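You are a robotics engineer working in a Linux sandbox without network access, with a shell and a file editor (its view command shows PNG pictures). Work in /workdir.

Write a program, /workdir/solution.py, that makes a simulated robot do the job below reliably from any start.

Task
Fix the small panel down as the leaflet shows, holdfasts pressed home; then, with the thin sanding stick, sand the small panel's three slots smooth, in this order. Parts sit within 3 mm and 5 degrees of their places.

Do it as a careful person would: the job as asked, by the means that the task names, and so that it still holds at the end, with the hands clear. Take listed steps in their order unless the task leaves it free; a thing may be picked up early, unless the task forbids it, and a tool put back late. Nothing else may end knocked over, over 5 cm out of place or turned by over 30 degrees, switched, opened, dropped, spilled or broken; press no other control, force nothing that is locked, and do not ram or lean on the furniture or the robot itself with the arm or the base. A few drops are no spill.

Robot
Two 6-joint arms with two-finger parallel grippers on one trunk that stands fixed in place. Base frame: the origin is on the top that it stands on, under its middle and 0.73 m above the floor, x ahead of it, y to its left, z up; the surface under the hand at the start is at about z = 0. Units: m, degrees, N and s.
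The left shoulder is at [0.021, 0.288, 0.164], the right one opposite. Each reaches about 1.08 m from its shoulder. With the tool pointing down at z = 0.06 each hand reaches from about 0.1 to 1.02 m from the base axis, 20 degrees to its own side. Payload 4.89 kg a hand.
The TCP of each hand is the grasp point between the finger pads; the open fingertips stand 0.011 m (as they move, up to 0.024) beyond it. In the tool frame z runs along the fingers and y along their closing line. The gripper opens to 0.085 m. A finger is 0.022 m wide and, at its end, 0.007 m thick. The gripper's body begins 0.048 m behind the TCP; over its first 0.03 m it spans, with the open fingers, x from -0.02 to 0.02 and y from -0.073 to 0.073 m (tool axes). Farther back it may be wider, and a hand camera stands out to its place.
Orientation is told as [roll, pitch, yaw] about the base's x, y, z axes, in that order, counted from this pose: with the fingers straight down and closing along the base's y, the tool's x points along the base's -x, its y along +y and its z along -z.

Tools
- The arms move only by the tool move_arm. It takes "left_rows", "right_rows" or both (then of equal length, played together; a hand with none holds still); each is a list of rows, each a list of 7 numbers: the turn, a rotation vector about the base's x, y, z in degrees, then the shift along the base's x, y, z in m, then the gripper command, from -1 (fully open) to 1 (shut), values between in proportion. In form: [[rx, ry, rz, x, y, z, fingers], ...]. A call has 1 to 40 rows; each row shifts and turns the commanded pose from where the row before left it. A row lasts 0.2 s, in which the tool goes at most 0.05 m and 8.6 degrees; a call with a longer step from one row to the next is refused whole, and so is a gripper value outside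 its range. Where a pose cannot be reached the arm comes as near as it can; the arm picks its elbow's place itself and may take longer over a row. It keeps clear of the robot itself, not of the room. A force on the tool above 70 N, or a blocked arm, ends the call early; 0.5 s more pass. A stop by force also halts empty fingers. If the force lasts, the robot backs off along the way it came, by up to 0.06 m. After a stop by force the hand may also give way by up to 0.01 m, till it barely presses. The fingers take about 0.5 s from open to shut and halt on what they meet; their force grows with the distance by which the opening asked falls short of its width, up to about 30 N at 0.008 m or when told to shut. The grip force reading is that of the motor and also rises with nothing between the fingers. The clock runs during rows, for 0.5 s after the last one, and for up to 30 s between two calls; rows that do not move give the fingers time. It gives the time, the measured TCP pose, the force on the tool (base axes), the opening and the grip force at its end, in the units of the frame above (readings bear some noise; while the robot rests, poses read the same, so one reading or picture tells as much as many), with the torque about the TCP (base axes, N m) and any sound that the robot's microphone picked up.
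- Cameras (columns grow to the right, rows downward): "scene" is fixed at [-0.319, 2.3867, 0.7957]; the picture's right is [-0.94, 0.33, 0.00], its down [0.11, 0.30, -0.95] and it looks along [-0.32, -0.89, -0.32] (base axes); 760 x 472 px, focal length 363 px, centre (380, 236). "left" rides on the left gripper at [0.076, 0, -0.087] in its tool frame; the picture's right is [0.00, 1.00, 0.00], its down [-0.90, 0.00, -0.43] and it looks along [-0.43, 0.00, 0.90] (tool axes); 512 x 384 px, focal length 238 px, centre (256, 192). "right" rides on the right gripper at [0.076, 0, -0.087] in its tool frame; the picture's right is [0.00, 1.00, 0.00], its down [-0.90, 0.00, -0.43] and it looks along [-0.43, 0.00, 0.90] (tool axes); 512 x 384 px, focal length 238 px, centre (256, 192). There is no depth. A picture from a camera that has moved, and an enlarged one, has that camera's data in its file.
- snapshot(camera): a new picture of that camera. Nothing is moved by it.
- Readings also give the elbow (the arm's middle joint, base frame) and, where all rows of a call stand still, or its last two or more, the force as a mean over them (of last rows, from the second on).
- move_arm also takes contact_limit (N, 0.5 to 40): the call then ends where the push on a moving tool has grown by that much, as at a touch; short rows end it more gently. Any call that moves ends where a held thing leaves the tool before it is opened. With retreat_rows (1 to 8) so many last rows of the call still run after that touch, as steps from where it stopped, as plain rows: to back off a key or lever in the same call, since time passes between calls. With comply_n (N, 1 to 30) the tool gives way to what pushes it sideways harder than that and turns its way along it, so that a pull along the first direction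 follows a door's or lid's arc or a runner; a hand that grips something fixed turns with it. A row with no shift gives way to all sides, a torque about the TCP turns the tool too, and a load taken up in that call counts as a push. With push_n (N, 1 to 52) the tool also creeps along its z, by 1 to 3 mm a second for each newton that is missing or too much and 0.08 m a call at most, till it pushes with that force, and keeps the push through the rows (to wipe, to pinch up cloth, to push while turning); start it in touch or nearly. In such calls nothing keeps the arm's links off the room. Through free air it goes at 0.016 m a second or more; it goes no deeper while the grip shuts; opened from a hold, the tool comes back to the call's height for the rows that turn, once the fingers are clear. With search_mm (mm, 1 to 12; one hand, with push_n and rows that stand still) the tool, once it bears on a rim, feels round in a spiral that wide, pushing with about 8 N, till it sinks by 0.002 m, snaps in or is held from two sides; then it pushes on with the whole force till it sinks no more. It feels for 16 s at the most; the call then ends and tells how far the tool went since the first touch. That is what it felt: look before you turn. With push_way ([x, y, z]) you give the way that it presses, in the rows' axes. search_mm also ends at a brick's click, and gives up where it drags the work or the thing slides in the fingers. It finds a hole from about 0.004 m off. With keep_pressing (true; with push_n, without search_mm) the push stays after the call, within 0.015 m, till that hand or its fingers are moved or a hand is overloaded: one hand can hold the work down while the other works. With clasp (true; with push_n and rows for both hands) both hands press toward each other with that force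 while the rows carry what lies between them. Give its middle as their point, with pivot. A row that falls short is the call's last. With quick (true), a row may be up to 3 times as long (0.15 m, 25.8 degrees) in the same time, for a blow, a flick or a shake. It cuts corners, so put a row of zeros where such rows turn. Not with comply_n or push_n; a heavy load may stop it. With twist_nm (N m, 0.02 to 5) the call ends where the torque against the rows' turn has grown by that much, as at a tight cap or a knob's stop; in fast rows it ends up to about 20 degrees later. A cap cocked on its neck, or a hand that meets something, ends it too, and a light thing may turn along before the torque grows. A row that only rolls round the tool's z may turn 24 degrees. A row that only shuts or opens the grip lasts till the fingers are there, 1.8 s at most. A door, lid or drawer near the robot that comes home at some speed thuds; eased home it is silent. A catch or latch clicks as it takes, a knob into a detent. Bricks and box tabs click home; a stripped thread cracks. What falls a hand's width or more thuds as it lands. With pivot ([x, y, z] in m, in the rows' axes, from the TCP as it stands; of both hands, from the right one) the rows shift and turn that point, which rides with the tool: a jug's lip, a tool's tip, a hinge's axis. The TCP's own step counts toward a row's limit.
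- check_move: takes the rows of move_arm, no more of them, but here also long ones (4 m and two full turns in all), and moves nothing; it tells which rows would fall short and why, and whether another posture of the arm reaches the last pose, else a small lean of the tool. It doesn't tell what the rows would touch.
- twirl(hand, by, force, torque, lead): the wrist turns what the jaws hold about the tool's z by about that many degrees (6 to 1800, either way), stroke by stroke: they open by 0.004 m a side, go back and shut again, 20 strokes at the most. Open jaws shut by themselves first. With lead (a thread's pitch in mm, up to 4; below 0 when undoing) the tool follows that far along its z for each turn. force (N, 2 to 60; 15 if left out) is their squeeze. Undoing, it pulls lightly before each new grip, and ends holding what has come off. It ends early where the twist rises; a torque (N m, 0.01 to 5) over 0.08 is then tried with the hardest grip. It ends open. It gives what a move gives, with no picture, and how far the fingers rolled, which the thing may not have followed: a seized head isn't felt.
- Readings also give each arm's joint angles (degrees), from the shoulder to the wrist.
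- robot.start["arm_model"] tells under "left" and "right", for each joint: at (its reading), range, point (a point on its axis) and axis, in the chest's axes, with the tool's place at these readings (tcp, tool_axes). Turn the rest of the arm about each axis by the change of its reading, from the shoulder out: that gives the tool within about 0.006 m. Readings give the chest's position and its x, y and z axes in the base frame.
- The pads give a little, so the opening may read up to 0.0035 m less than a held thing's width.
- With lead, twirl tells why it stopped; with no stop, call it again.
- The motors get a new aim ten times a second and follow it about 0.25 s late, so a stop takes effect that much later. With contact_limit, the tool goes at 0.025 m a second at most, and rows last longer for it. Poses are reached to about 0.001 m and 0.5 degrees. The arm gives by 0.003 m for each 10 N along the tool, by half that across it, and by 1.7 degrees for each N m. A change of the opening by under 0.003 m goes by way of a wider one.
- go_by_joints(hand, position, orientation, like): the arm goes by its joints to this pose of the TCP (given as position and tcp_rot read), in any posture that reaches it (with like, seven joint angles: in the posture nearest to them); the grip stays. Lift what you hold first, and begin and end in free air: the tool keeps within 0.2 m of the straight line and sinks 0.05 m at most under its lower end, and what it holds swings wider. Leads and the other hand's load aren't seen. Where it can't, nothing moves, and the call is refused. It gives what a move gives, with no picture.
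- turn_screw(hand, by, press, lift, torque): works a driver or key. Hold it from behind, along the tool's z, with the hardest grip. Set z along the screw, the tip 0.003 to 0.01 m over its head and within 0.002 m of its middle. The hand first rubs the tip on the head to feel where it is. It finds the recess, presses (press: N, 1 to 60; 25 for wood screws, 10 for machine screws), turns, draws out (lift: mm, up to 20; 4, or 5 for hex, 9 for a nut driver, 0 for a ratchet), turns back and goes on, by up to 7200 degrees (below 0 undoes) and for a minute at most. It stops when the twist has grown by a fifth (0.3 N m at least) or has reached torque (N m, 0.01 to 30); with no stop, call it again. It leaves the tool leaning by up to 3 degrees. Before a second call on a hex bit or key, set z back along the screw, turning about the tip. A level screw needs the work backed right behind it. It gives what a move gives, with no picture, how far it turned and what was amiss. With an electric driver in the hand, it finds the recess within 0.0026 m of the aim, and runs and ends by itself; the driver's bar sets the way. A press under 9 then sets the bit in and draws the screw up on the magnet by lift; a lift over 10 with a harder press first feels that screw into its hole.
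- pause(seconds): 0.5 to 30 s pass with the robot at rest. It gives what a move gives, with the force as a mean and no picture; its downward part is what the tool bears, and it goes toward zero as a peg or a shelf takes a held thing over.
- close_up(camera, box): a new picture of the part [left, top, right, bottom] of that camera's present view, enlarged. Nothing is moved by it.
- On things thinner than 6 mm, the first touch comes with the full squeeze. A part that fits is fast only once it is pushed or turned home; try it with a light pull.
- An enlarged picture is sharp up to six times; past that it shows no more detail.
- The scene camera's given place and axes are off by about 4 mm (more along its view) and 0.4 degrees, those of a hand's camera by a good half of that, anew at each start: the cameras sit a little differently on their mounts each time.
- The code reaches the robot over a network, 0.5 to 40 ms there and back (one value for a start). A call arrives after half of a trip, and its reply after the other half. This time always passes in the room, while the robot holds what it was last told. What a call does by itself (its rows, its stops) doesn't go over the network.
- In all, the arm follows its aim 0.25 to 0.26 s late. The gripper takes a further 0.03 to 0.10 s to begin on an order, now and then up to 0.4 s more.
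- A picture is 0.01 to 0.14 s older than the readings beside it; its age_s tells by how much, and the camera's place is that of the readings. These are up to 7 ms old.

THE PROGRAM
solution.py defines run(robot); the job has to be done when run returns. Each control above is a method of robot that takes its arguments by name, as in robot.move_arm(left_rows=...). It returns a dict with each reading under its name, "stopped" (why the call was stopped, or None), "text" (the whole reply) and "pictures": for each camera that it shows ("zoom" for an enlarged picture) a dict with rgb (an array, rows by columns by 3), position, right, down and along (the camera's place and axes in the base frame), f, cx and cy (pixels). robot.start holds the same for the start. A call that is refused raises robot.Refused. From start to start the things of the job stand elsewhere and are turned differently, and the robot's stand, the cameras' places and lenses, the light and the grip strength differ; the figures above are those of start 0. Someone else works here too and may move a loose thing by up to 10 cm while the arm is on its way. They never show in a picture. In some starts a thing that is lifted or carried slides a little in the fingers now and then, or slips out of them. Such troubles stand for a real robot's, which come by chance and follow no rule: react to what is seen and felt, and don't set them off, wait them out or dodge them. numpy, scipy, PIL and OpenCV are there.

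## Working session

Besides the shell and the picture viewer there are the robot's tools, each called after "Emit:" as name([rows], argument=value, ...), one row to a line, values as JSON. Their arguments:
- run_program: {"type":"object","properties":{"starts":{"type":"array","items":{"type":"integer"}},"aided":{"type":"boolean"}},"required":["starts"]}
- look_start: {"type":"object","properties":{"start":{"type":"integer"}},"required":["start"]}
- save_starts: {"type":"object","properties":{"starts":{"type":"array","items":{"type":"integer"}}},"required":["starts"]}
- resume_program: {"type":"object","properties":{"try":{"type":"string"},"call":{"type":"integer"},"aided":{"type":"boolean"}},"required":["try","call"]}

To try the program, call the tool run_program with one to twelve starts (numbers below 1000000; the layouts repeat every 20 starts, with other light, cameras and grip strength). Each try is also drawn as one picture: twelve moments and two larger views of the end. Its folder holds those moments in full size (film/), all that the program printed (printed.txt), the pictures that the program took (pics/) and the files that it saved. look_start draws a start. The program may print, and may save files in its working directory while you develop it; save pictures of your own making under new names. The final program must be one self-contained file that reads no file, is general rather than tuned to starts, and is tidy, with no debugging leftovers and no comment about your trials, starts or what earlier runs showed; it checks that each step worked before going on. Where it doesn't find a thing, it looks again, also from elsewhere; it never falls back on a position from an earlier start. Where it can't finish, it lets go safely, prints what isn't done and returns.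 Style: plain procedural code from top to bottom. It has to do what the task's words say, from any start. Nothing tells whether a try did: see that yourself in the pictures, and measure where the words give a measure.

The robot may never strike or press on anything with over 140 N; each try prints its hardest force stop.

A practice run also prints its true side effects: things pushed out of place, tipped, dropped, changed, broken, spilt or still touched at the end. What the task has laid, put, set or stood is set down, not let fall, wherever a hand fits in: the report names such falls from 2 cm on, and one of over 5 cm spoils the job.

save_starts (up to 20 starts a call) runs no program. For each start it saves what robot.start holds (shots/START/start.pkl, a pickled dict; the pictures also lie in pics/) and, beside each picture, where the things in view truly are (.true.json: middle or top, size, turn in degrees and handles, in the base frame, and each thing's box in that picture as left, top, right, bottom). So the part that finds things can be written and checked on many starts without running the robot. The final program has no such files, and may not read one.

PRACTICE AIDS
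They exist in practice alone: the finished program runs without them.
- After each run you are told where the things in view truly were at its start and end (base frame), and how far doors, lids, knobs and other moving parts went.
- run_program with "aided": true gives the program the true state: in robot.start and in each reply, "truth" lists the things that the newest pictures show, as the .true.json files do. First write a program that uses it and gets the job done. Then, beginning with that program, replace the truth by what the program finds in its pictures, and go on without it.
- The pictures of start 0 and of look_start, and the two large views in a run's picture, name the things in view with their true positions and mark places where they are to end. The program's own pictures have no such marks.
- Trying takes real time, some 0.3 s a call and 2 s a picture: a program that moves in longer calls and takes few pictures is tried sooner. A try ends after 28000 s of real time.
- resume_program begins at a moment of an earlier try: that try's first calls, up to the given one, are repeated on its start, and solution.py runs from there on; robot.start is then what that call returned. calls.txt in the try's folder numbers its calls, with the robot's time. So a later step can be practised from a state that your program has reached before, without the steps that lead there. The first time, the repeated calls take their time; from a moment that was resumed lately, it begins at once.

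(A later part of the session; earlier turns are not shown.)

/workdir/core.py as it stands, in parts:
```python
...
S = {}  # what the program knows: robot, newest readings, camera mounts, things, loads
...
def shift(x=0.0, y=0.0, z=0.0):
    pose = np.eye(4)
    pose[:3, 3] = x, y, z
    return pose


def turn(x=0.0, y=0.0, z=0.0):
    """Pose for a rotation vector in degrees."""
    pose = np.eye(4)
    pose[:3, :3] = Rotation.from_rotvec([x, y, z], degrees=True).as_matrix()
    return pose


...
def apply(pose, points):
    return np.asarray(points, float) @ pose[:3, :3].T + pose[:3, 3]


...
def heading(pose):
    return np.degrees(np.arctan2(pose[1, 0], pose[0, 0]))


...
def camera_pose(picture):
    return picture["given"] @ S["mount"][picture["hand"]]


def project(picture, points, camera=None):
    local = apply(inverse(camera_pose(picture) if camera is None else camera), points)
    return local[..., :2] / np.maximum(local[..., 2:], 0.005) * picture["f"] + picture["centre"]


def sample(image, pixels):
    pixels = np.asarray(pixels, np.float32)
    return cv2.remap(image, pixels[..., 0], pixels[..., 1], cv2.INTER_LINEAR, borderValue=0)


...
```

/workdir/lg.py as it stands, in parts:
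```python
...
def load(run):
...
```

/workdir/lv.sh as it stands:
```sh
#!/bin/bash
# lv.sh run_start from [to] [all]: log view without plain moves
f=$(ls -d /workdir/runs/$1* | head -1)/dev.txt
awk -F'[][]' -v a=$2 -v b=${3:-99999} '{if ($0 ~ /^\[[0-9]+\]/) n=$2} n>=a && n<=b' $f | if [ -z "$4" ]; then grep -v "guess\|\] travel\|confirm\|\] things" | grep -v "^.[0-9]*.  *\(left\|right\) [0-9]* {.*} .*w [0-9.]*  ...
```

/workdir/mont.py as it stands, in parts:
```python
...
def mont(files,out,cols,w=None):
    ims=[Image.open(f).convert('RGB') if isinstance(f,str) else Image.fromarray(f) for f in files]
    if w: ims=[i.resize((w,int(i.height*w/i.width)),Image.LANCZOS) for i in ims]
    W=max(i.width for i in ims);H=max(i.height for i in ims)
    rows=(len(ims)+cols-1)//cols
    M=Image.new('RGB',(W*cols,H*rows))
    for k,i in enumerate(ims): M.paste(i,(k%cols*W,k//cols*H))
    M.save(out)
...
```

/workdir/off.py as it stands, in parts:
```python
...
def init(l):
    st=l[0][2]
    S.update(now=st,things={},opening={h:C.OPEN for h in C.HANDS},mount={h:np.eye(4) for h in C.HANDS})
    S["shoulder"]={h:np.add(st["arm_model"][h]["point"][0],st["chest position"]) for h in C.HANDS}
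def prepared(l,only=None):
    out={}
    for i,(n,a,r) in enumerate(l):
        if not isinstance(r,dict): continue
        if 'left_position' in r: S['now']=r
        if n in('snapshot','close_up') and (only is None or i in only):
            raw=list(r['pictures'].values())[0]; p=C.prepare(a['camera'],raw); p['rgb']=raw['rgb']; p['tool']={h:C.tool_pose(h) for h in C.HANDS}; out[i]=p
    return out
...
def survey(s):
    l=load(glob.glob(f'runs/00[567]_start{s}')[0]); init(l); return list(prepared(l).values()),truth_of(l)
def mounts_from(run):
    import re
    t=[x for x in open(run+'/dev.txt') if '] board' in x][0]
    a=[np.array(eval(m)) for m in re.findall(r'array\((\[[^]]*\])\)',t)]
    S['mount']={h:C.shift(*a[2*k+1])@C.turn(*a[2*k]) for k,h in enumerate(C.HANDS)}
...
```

```bash
cd /workdir && cat t10.py lg.py ds.py mont.py t2.py sub.py; cat fake.py
```

```text
from off import *
from mont import mont
ims=[]
for run,idx,c,yaw in (('runs/017_start4',(494,495),(0.511,-0.316),-117),('runs/017_start1',(372,373),(0.504,-0.218),-72)):
    l=load(run); init(l); mounts_from(run); P=at(l,*idx)
    pose=C.shift(*c)@C.turn(z=yaw)
    for radius in (0.0075,0.008,0.0085,0.009):
        C.MARKS['stand']=[(x,y,0.05,radius) for x,y in C.STAND_HOLES[1:]]
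        p,s=C.fit('stand',pose,P,C.ON_BENCH); print(radius,p[:3,3],C.heading(p),s)
    for k,(x,y) in enumerate(C.STAND_HOLES):
        C.MARKS['stand']=[(x,y,0.05,0.0085)]
        for pp in ([P[0]],[P[1]],P):
            p,s=C.fit('stand',pose,pp,(.01,.01,.01,.02,.02,1e-5 if len(pp)==1 else 0.01),0.005); print('  hole',k,C.apply(C.inverse(pose)@p,(x,y,0.05)),round(s,2))
    C.MARKS['stand']=[(x,y,0.05,0.0085) for x,y in C.STAND_HOLES]
    ims+=[draw(p,[('stand',pose)],2,mask=False) for p in P]
mont(ims,'v/a.png',2,800)
import pickle,cv2,glob,numpy as np
def load(run):
    out=[]
    with open(run+'/log.pkl','rb') as f:
        while True:
            try: n,a,r=pickle.load(f)
            except (EOFError,pickle.UnpicklingError): break
            if isinstance(r,dict) and r.get('pictures'):
                for v in r['pictures'].values(): v['rgb']=cv2.imdecode(v['rgb'],-1)
            out.append((n,a,r))
    return out
def pics(log): return [(i,a['camera'],list(r['pictures'].values())[0]) for i,(n,a,r) in enumerate(log) if n in('snapshot','close_up') and isinstance(r,dict)]
from lg import *
import core as C, numpy as np, re
def truth_of(l):
    T={}
    for n,a,r in l:
        if isinstance(r,dict):
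            for o in r.get('truth',[]): T[(o['name'],tuple(o['centre']))]=o
    return list(T.values())
def survey(s):
    l=load(glob.glob(f'runs/00[567]_start{s}')[0]); return l,truth_of(l)
import sys
from PIL import Image
def mont(files,out,cols,w=None):
    ims=[Image.open(f).convert('RGB') if isinstance(f,str) else Image.fromarray(f) for f in files]
    if w: ims=[i.resize((w,int(i.height*w/i.width)),Image.LANCZOS) for i in ims]
    W=max(i.width for i in ims);H=max(i.height for i in ims)
    rows=(len(ims)+cols-1)//cols
    M=Image.new('RGB',(W*cols,H*rows))
    for k,i in enumerate(ims): M.paste(i,(k%cols*W,k//cols*H))
    M.save(out)
if __name__=='__main__':
    mont(sys.argv[4:],sys.argv[1],int(sys.argv[2]),int(sys.argv[3]) or None)
from off import *
import sys
for s in map(int,sys.argv[1:]):
    P,T=survey(s); sv=P[:7]; t=time.time(); D=[]
    C.DEBUG=lambda *a: D.append(a)
    C.find('board',sv)
    S['things']['board'],q=C.fit('board',S['things']['board'],P,C.ON_BENCH,calibrate=True)
    for k in list(C.SOUGHT)[1:]: C.find(k,sv)
    out=''
    for n,p in S['things'].items():
        k=C.kind_of(n); c=C.corners(n,p).mean(0)
        O=[o for o in T if k in o['name']]
        if k=='board': out+='board %.4f %.4f %.2f'%(p[0,3],p[1,3],C.heading(p)); continue
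        if not O: continue
        o=min(O,key=lambda o:np.linalg.norm(c-o['centre'])); e=np.linalg.norm(c-o['centre'])*1000
        dy=(C.heading(p)-o['yaw']+180)%360-180
        out+=' |%s %.1f'%(k[:3],e)+(' y%.0f'%dy if k in('block','stick','stand') else '')
    sh=''
    for k in C.SOUGHT:
        d=[a for a in D if a[0]==k and not a[2]]; n=C.SOUGHT[k][0]
        sh+=' %s:'%k[:3]+','.join('%d'%(a[1]*100) for a in d[:n+1])
    print(s,out,'\n     ',sh,'%.0fs'%(time.time()-t),flush=True)
    pickle.dump((S['things'],S['mount']),open(f'v/things{s}.pkl','wb'))
def sub(f,a,b,n=1):
    f='/workdir/'+f; s=open(f).read(); assert a in s,(f,a); open(f,'w').write(s.replace(a,b) if n==0 else s.replace(a,b,n))
def between(f,a,b,new):
    f='/workdir/'+f; s=open(f).read(); i=s.index(a); j=s.index(b,i+1) if b else len(s); open(f,'w').write(s[:i]+new+s[j:])
import os; os.environ['OMP_NUM_THREADS']='1'
from off import *
import sys, traceback
from scipy.spatial.transform import Rotation as R
start=load('runs/005_start0')[0][2]
class Fake:
    Refused=type('Refused',(Exception,),{})
    def __init__(s):
        s.start=start; s.now={k:v for k,v in start.items() if k.startswith(('left','right'))}; s.now.update(stopped=None,text=''); s.rows=0
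    def check_move(s,**a): return ''
    def move_arm(s,**a):
        n=dict(s.now)
        for h in C.HANDS:
            for r in a.get(h+'_rows',[]):
                s.rows+=1
                assert np.linalg.norm(r[:3])<=8.6 and np.linalg.norm(r[3:6])<=0.05,r
                n[h+'_position']=np.add(n[h+'_position'],r[3:6])
                n[h+'_tcp_rot']=(R.from_rotvec(r[:3],degrees=True)*R.from_euler('xyz',n[h+'_tcp_rot'],degrees=True)).as_euler('xyz',degrees=True)
                n[h+'_grip_width']=max(0.0425*(1-r[6]),s.hold.get(h,0) if r[6]>0.99 else 0)
        s.now=n; return n
    hold={}
C.look=lambda *a:None
C.fit=lambda name,pose,*a,**k:(pose,0.9)
C.fibres=lambda *a:0
sq=C.squeeze
def squeeze(h,n,p): Fake.hold[h]=C.WIDTH[C.kind_of(n)]; sq(h,n,p)
C.squeeze=squeeze
def press(hand,name):
    notes.append('P%.0f'%(1000*C.clearance(hand,S['things'][name]@C.HEAD_GRASP['holdfast'],0.036,[name]))); return True
C.press_home=press
g=C.guarded
def lower(hand,target,height,limit=0): C.line_up(hand,target); return 0
C.lower=lower
def guarded(hand,goal,limit=0):
    if S['load'][hand]:
        z=C.apply(goal@S['load'][hand][1],C.SKIN[C.kind_of(S['load'][hand][0])])[:,2].min()
        if z<0: goal=C.shift(z=-z)@goal
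    return g(hand,goal)
C.guarded=guarded
V='-v' in sys.argv
def log(*a):
    if V and a[0].strip(): print(*a)
    if a[0]=='STEP' and a[1]: notes.append('|'+a[1][0].replace('set_','')[:4])
    if a[0]=='grasp' and sys._getframe(2).f_code.co_name!='take': return
    if a[0]=='grasp' and a[1]: notes.append('%s%d/%.0f'%(a[1][1][0],np.degrees(np.arccos(min(1,-a[1][2][2]))),a[2]*1000))
    if a[0]=='grasp' and not a[1]: notes.append('NONE')
    if a[0]=='travel' and a[4]<0.03: notes.append('m%d'%(a[4]*1000))
    if a[0]=='travel' and S['load'][a[1]] and a[8]>0.315: notes.append('^%d'%(a[8]*100))
    if a[0] in('slide','lay down'): notes.append(a[0].upper())
    if a[0]=='meeting': notes.append('M%d'%(a[1][2]*100))
    if a[0]=='watch' and abs(a[2][1])!=90: notes.append('w%d'%a[2][1])
C.log=log
for s in [int(a) for a in sys.argv[1:] if a[0]!='-']:
    notes=[]; t=time.time(); r=Fake(); C.begin(r)
    S['things']=pickle.load(open(f'v/things{s}.pkl','rb'))[0]; S['things']['stick']=C.stick_home(S['things']['stand'])
    try:
        for h in C.HANDS: C.park(h)
        C.work(); notes.append('OK')
    except C.Trouble as e: notes.append('TROUBLE '+str(e)+' in '+' '.join(f.name for f in traceback.extract_tb(e.__traceback__)[2:]))
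    print(s,' '.join(notes),'%.0fs'%(time.time()-t),flush=True)
```

```bash
cd /workdir && cat > t11.py <<'E'
from off import *
from mont import mont
ims=[]
for s in range(20):
    P,T=survey(s); th,m=pickle.load(open(f'v/things{s}.pkl','rb')); S['mount']=m
    o=[o for o in T if 'stand' in o['name']][0]
    pose=C.shift(*o['centre'][:2])@C.turn(z=o['yaw'])
    if abs((C.heading(th['stand'])-o['yaw']+180)%360-180)>90: pose=pose@C.turn(z=180); print(s,'flipped')
    xs,ys=np.meshgrid(np.arange(-0.11,0.11,0.0005),np.arange(0.055,-0.055,-0.0005))
    W=C.apply(pose,np.dstack([xs,ys,np.full_like(xs,0.05)]))
    best=max(P,key=lambda p:(C.sample(p['free'],C.project(p,W))>.99).mean()*p['f']/np.linalg.norm(C.camera_pose(p)[:3,3]-pose[:3,3])**2)
    im=C.sample(best['rgb'],C.project(best,W)).copy()
    for x,y in [(-0.0755,0.0125),(0,0.0125),(0.070,0.012)]:
        cv2.circle(im,(int((x+0.11)/0.0005),int((0.055-y)/0.0005)),17,(0,255,0),1)
    cv2.rectangle(im,(20,20),(420,200),(0,255,0),1)
    cv2.putText(im,str(s),(2,16),0,0.6,(255,255,0),2); ims.append(im)
    if s==0: print(o)
mont(ims,'v/a.png',4)
E
python3 t11.py
```

```text
{'name': 'tool stand', 'centre': [0.515, -0.233, 0.025], 'size': [0.2, 0.09, 0.05], 'yaw': -55.0, 'tilt': 0, 'foot_top_z': [0.0, 0.05]}
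```

View /workdir/v/a.png

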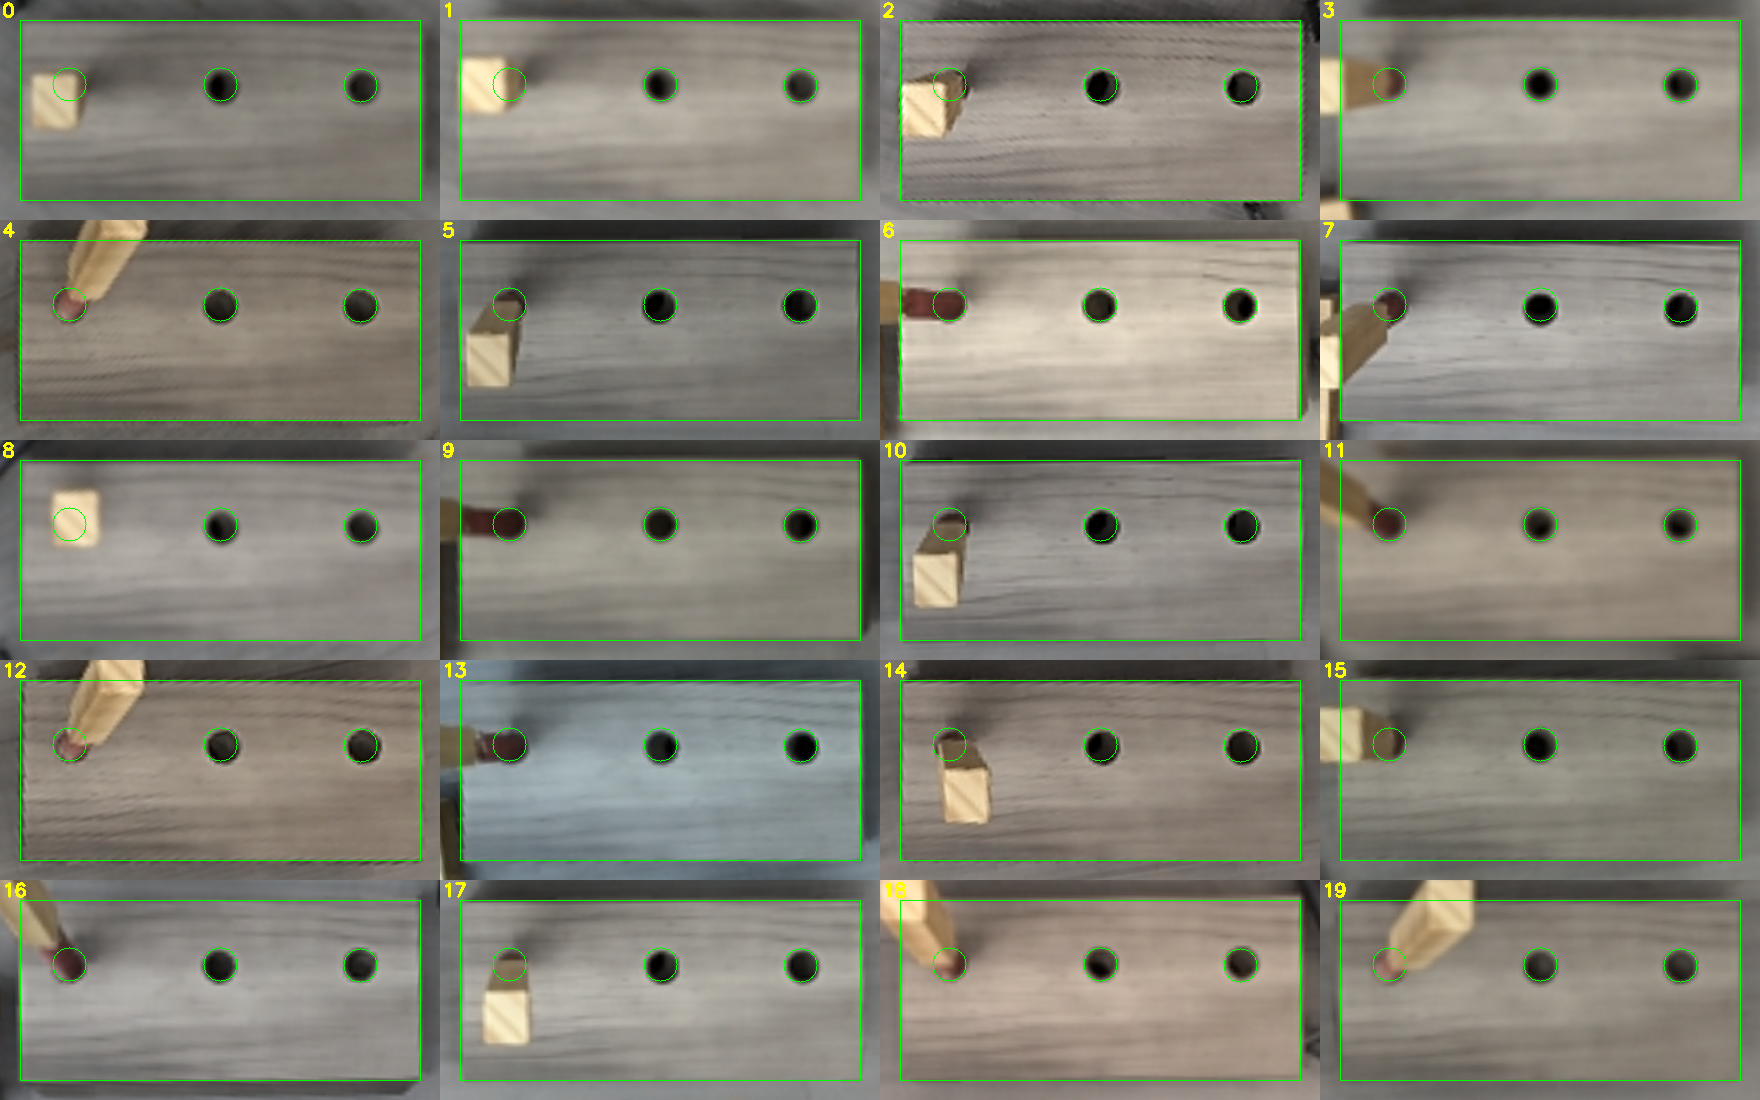

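```bash
cd /workdir && ./lv.sh 017_start4 541 700 | cut -c1-200; grep -n "guess stick\|confirm stick\|\] things" runs/017_start4/dev.txt | sed 's/array//g;s/np.float64//g;s/  */ /g' | cut -c1-200 | tail -20
```

```text
[541] right 4 {'push_n': 8, 'search_mm': 4} [ 0.5569 -0.2532 0.2039] F [0.2 0.9 6.8] w 0.0144 ['the right tool went since the first touch: [-0.0002, -0.0006, -0.0015]']
[541] searched [ 0.2814, -0.1638, -0.1731], [0.0001, 0.0006, 0.0406]
[542] TROUBLE the stick does not go into its stand
[545] lay down [ 0.32 -0.28 0.007]
[577] STEP 'sand', 
[577] grasp 'stick', 'right', [-0.0201, -0.0594, -0.998 ], [-0.019 , 0.0002, 0.108 ], 0.034 0.0184
[583] check stick 0.64 [ 2.2962, -5.2329, -0.9788], [ 0.0017, -0.0007, 0.0041]
[589] TROUBLE the fingers touched something on their way to the stick
[618] STEP 'sand', 
[618] grasp 'stick', 'right', [-0.0067, -0.0191, -0.9998], [-0.019 , 0.0003, 0.108 ], 0.034 0.0183
[624] check stick 0.77 [-3.231 , -9.3854, 0.3571], [-0.0006, -0.0007, -0.0028]
[630] TROUBLE the fingers touched something on their way to the stick
[659] STEP 'sand', 
[659] grasp 'stick', 'right', [-0.0941, -0.2699, -0.9583], [-0.0207, 0.0037, 0.1017], 0.034 0.0145
[665] check stick 0.74 [ 0.3003, -2.7441, -0.0157], [-0.0003, 0.0003, -0.0024]
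[671] right 21 {'contact_limit': 4.0} [ 0.3271 -0.3786 0.026 ] F [ 0.5 -0.3 0.5] w 0.0344 ["stopped in row 20 right hand: contact's line, as far along as the tool got"]
[673] before closing 0.8
[675] meeting [ 0.35 -0.3456 0.0521] [0. 0.4226 0.9063] [-0.866 0.4532 -0.2113]
[681] in hand stick 0.64 [-0.0451, -3.9024, -9.3617], [-0.0017, -0.0005, -0.0014]
[694] in hand stick 0.76 [ 0.7318, 0.0763, -1.8274], [0.0005, 0.0003, 0.0023]
[698] watch right 0.3, -90, 55
70:[49] guess stick 0.79 False [ 0.5563 -0.2542 0.1081]
71:[49] things [('board', ([ 0.3353, -0.0028, 0.025 ]), (0.0), 0), ('leaflet', ([0.6486, 0.0271, 0. ]), (4.3), 0), ('stand', ([ 0.5113, -0.3146, 0. ]), (-117.2), 0), ('panel', ([0.2985, 0.37 , 0. ]), 
653:[577] confirm stick 0.69 ((0.039842025467942487), (24.493536832553055))
654:[577] things [('board', ([ 0.3353, -0.0028, 0.025 ]), (0.0), 0), ('leaflet', ([0.6486, 0.0271, 0. ]), (4.3), 0), ('stand', ([ 0.5115, -0.3143, -0. ]), (-117.1), 0), ('block', ([0.315 , 0.1056, 0.0
693:[618] confirm stick 0.77 ((0.0014926869616481461), (4.222629047299434))
694:[618] things [('board', ([ 0.3353, -0.0028, 0.025 ]), (0.0), 0), ('leaflet', ([0.6486, 0.0271, 0. ]), (4.3), 0), ('stand', ([ 0.5114, -0.3145, -0. ]), (-116.8), 0), ('block', ([0.315 , 0.1056, 0.0
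733:[659] confirm stick 0.81 ((0.0025397594094814856), (0.8578613443079766))
734:[659] things [('board', ([ 0.3353, -0.0028, 0.025 ]), (0.0), 0), ('leaflet', ([0.6486, 0.0271, 0. ]), (4.3), 0), ('stand', ([ 0.5115, -0.3143, -0. ]), (-117.0), 0), ('block', ([0.315 , 0.1056, 0.0
```

```bash
cd /workdir && cat > t12.py <<'E'
from off import *
from mont import mont
run='runs/017_start4'; l=load(run); init(l); mounts_from(run)
print([(i,n) for i,(n,a,r) in enumerate(l) if n in('snapshot','close_up') and 577<i<700])
ims=[]
for i in (580,583,621,624,662,665,673,680,681):
    if l[i][0] not in ('snapshot','close_up'): continue
    p=prepared(l[:i+1],{i})[i]; ims.append(p['rgb'])
    print(i,[ (o['centre'],o['yaw'],o['tilt']) for o in l[i][2].get('truth',[]) if 'stick' in o['name']])
mont(ims,'v/a.png',3,600)
E
python3 t12.py; ./lv.sh 017_start4 583 590 all
```

```text
[(580, 'close_up'), (583, 'close_up'), (598, 'snapshot'), (601, 'snapshot'), (604, 'snapshot'), (609, 'snapshot'), (612, 'snapshot'), (615, 'snapshot'), (618, 'snapshot'), (621, 'close_up'), (624, 'close_up'), (639, 'snapshot'), (642, 'snapshot'), (645, 'snapshot'), (650, 'snapshot'), (653, 'snapshot'), (656, 'snapshot'), (659, 'snapshot'), (662, 'close_up'), (665, 'snapshot'), (673, 'snapshot'), (680, 'snapshot'), (681, 'close_up'), (693, 'snapshot'), (694, 'close_up')]
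580 [([0.328, -0.379, 0.008], 70.0, 180)]
583 [([0.328, -0.379, 0.008], 70.0, 180)]
621 [([0.328, -0.379, 0.008], 70.0, 180)]
624 [([0.328, -0.379, 0.008], 70.0, 180)]
662 [([0.328, -0.379, 0.008], 70.0, 180)]
665 [([0.328, -0.379, 0.008], 70.0, 180)]
673 [([0.328, -0.379, 0.008], 70.0, 180)]
680 [([0.349, -0.304, 0.145], -90.0, 107)]
681 [([0.349, -0.304, 0.145], -90.0, 107)]
[583] check stick 0.64 [ 2.2962, -5.2329, -0.9788], [ 0.0017, -0.0007, 0.0041]
[584] right 4 {} [ 0.3273 -0.3791 0.1197] F [-0.1 -0.1 0.3] w 0.0335 
[585] right 4 {} [ 0.3162 -0.3836 0.1167] F [0. 0.3 0. ] w 0.0335 
[586] right 3 {} [ 0.317 -0.3835 0.1158] F [ 0.2 0.3 -0.2] w 0.0335 
[587] right 3 {} [ 0.317 -0.3834 0.1172] F [-0.2 0.2 -0.2] w 0.0335 
[588] right 3 {} [ 0.3163 -0.3844 0.1164] F [ 0.6 0.2 -0.5] w 0.0335 
[589] right 21 {'contact_limit': 4.0} [ 0.3225 -0.3863 0.0378] F [-0.6 -0.8 -0.4] w 0.0335 
[589] TROUBLE the fingers touched something on their way to the stick
[590] left 4 {} [0.3989 0.4802 0.401 ] F [-0.1 0.5 0.6] w 0.0852 
```

View /workdir/v/a.png

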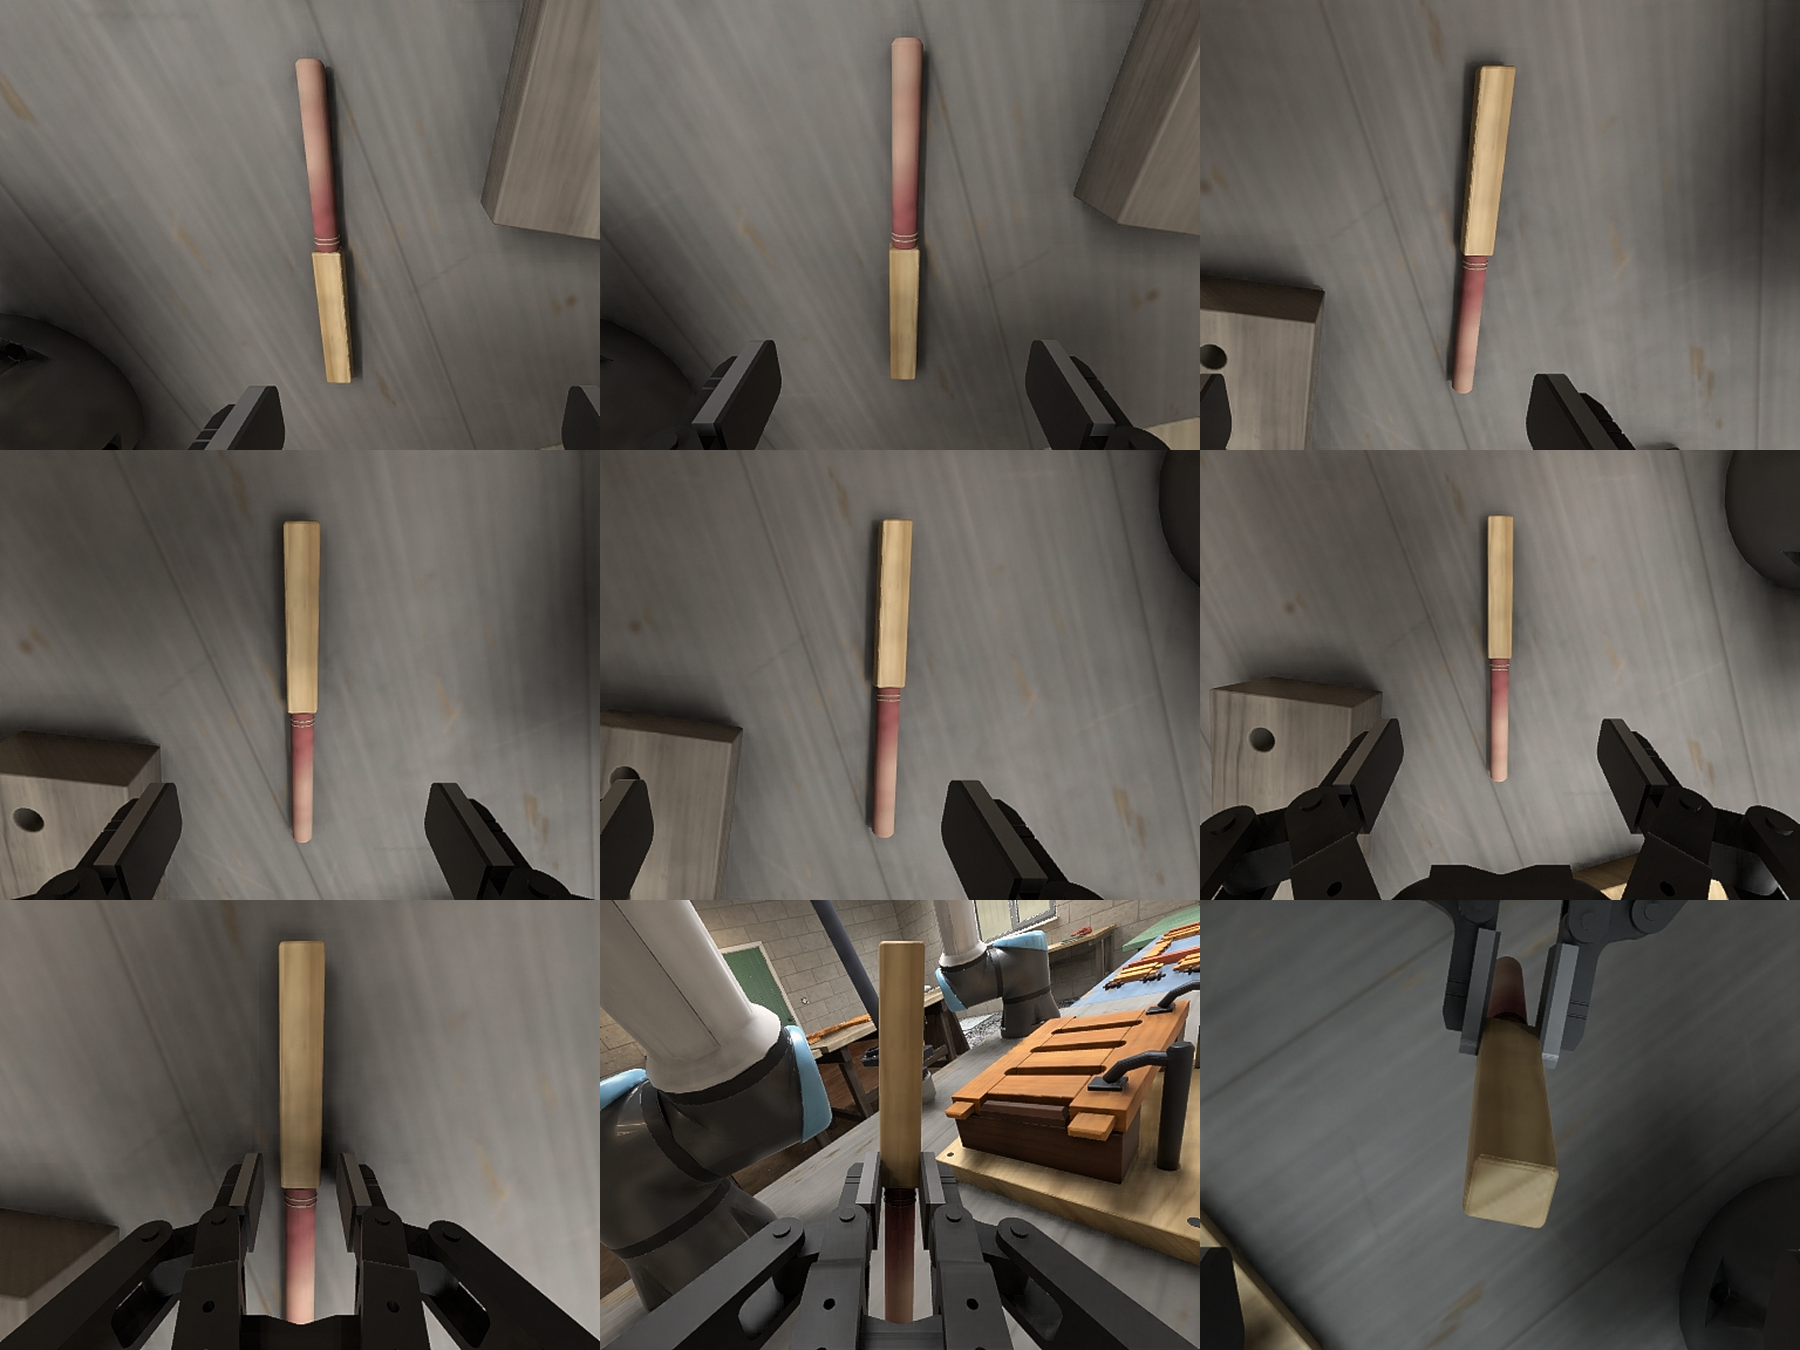

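```bash
cd /workdir && cat > t12.py <<'E'
from off import *
run='runs/017_start4'; l=load(run); init(l)
for i in (588,589,629,630):
    n,a,r=l[i]; print(i,n,{k:(v if 'rows' not in k else (len(v),np.sum(v,0))) for k,v in a.items()}); print(r['text'])
E
python3 t12.py | grep -v "^left\|^chest"
```

```text
588 move_arm {'right_rows': (3, array([ 0.3563,  0.0999,  0.4018, -0.0003, -0.0003, -0.0007,  0.6   ]))}
clock: 1055.8
right_position: [0.3163, -0.3844, 0.1164]
right_tcp_rot: [4.0, 0.4, -109.7]
right_contact_force: [0.6, 0.2, -0.5]
right_mean force: [-0.32, 0.18, -0.1]
right_wrist_torque: [-0.02, 0.02, -0.02]
right_grip_width: 0.0335
right_finger_force: 0.0
right_joint angles: [-24.0, -37.6, 0.0, 150.1, 116.5, 89.3, 85.7]
right_elbow: [-0.1758, -0.3095, 0.4979]
right joints allow a turn about the tool's z of: [90.0, -260.0]
589 move_arm {'right_rows': (21, array([-0.1558, -0.1398, -0.0999,  0.007 , -0.0012, -0.0936,  4.2   ])), 'contact_limit': 4.0}
clock: 1059.8
right_position: [0.3225, -0.3863, 0.0378]
right_tcp_rot: [4.3, 0.7, -109.6]
right_contact_force: [-0.6, -0.8, -0.4]
right_wrist_torque: [0.0, -0.02, 0.02]
right_grip_width: 0.0335
right_finger_force: 0.0
right_joint angles: [-24.3, -22.2, 0.0, 159.0, 141.0, 88.9, 85.4]
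right_elbow: [-0.0837, -0.3487, 0.5613]
right hand out of reach, approached as far as the arm can: row 17 (row 17: the arm would meet the robot's body; short by 0.005 m and 0.0 degrees)
right joints allow a turn about the tool's z of: [0.0, -260.0]
629 move_arm {'right_rows': (3, array([-0.1622, -0.0791, -0.0124,  0.0007, -0.0002, -0.0007,  0.6   ]))}
clock: 1106.8
right_position: [0.3088, -0.3784, 0.116]
right_tcp_rot: [-10.2, 1.4, 70.9]
right_contact_force: [-0.1, 0.5, 0.2]
right_mean force: [-0.24, 0.1, 0.08]
right_wrist_torque: [-0.01, 0.02, 0.01]
right_grip_width: 0.0337
right_finger_force: 0.1
right_joint angles: [-21.5, -43.6, 0.0, 153.8, 120.4, 90.9, -92.6]
right_elbow: [-0.2097, -0.3057, 0.4725]
right joints allow a turn about the tool's z of: [260.0, -80.0]
630 move_arm {'right_rows': (21, array([ 0.3467,  0.1678, -0.0208,  0.014 , -0.0066, -0.0923,  4.2   ])), 'contact_limit': 4.0}
clock: 1109.1
right_position: [0.3142, -0.381, 0.0738]
right_tcp_rot: [-10.2, 1.4, 70.9]
right_contact_force: [0.1, 0.5, -0.7]
right_wrist_torque: [0.0, 0.0, -0.04]
right_grip_width: 0.0337
right_finger_force: 0.0
right_joint angles: [-21.6, -35.5, 0.0, 158.9, 133.6, 90.9, -92.8]
right_elbow: [-0.1655, -0.3212, 0.5104]
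right hand out of reach, approached as far as the arm can: row 9 (row 9: the arm would meet the robot's body; short by 0.003 m and 0.0 degrees)
right joints allow a turn about the tool's z of: [0.0, -80.0]
```

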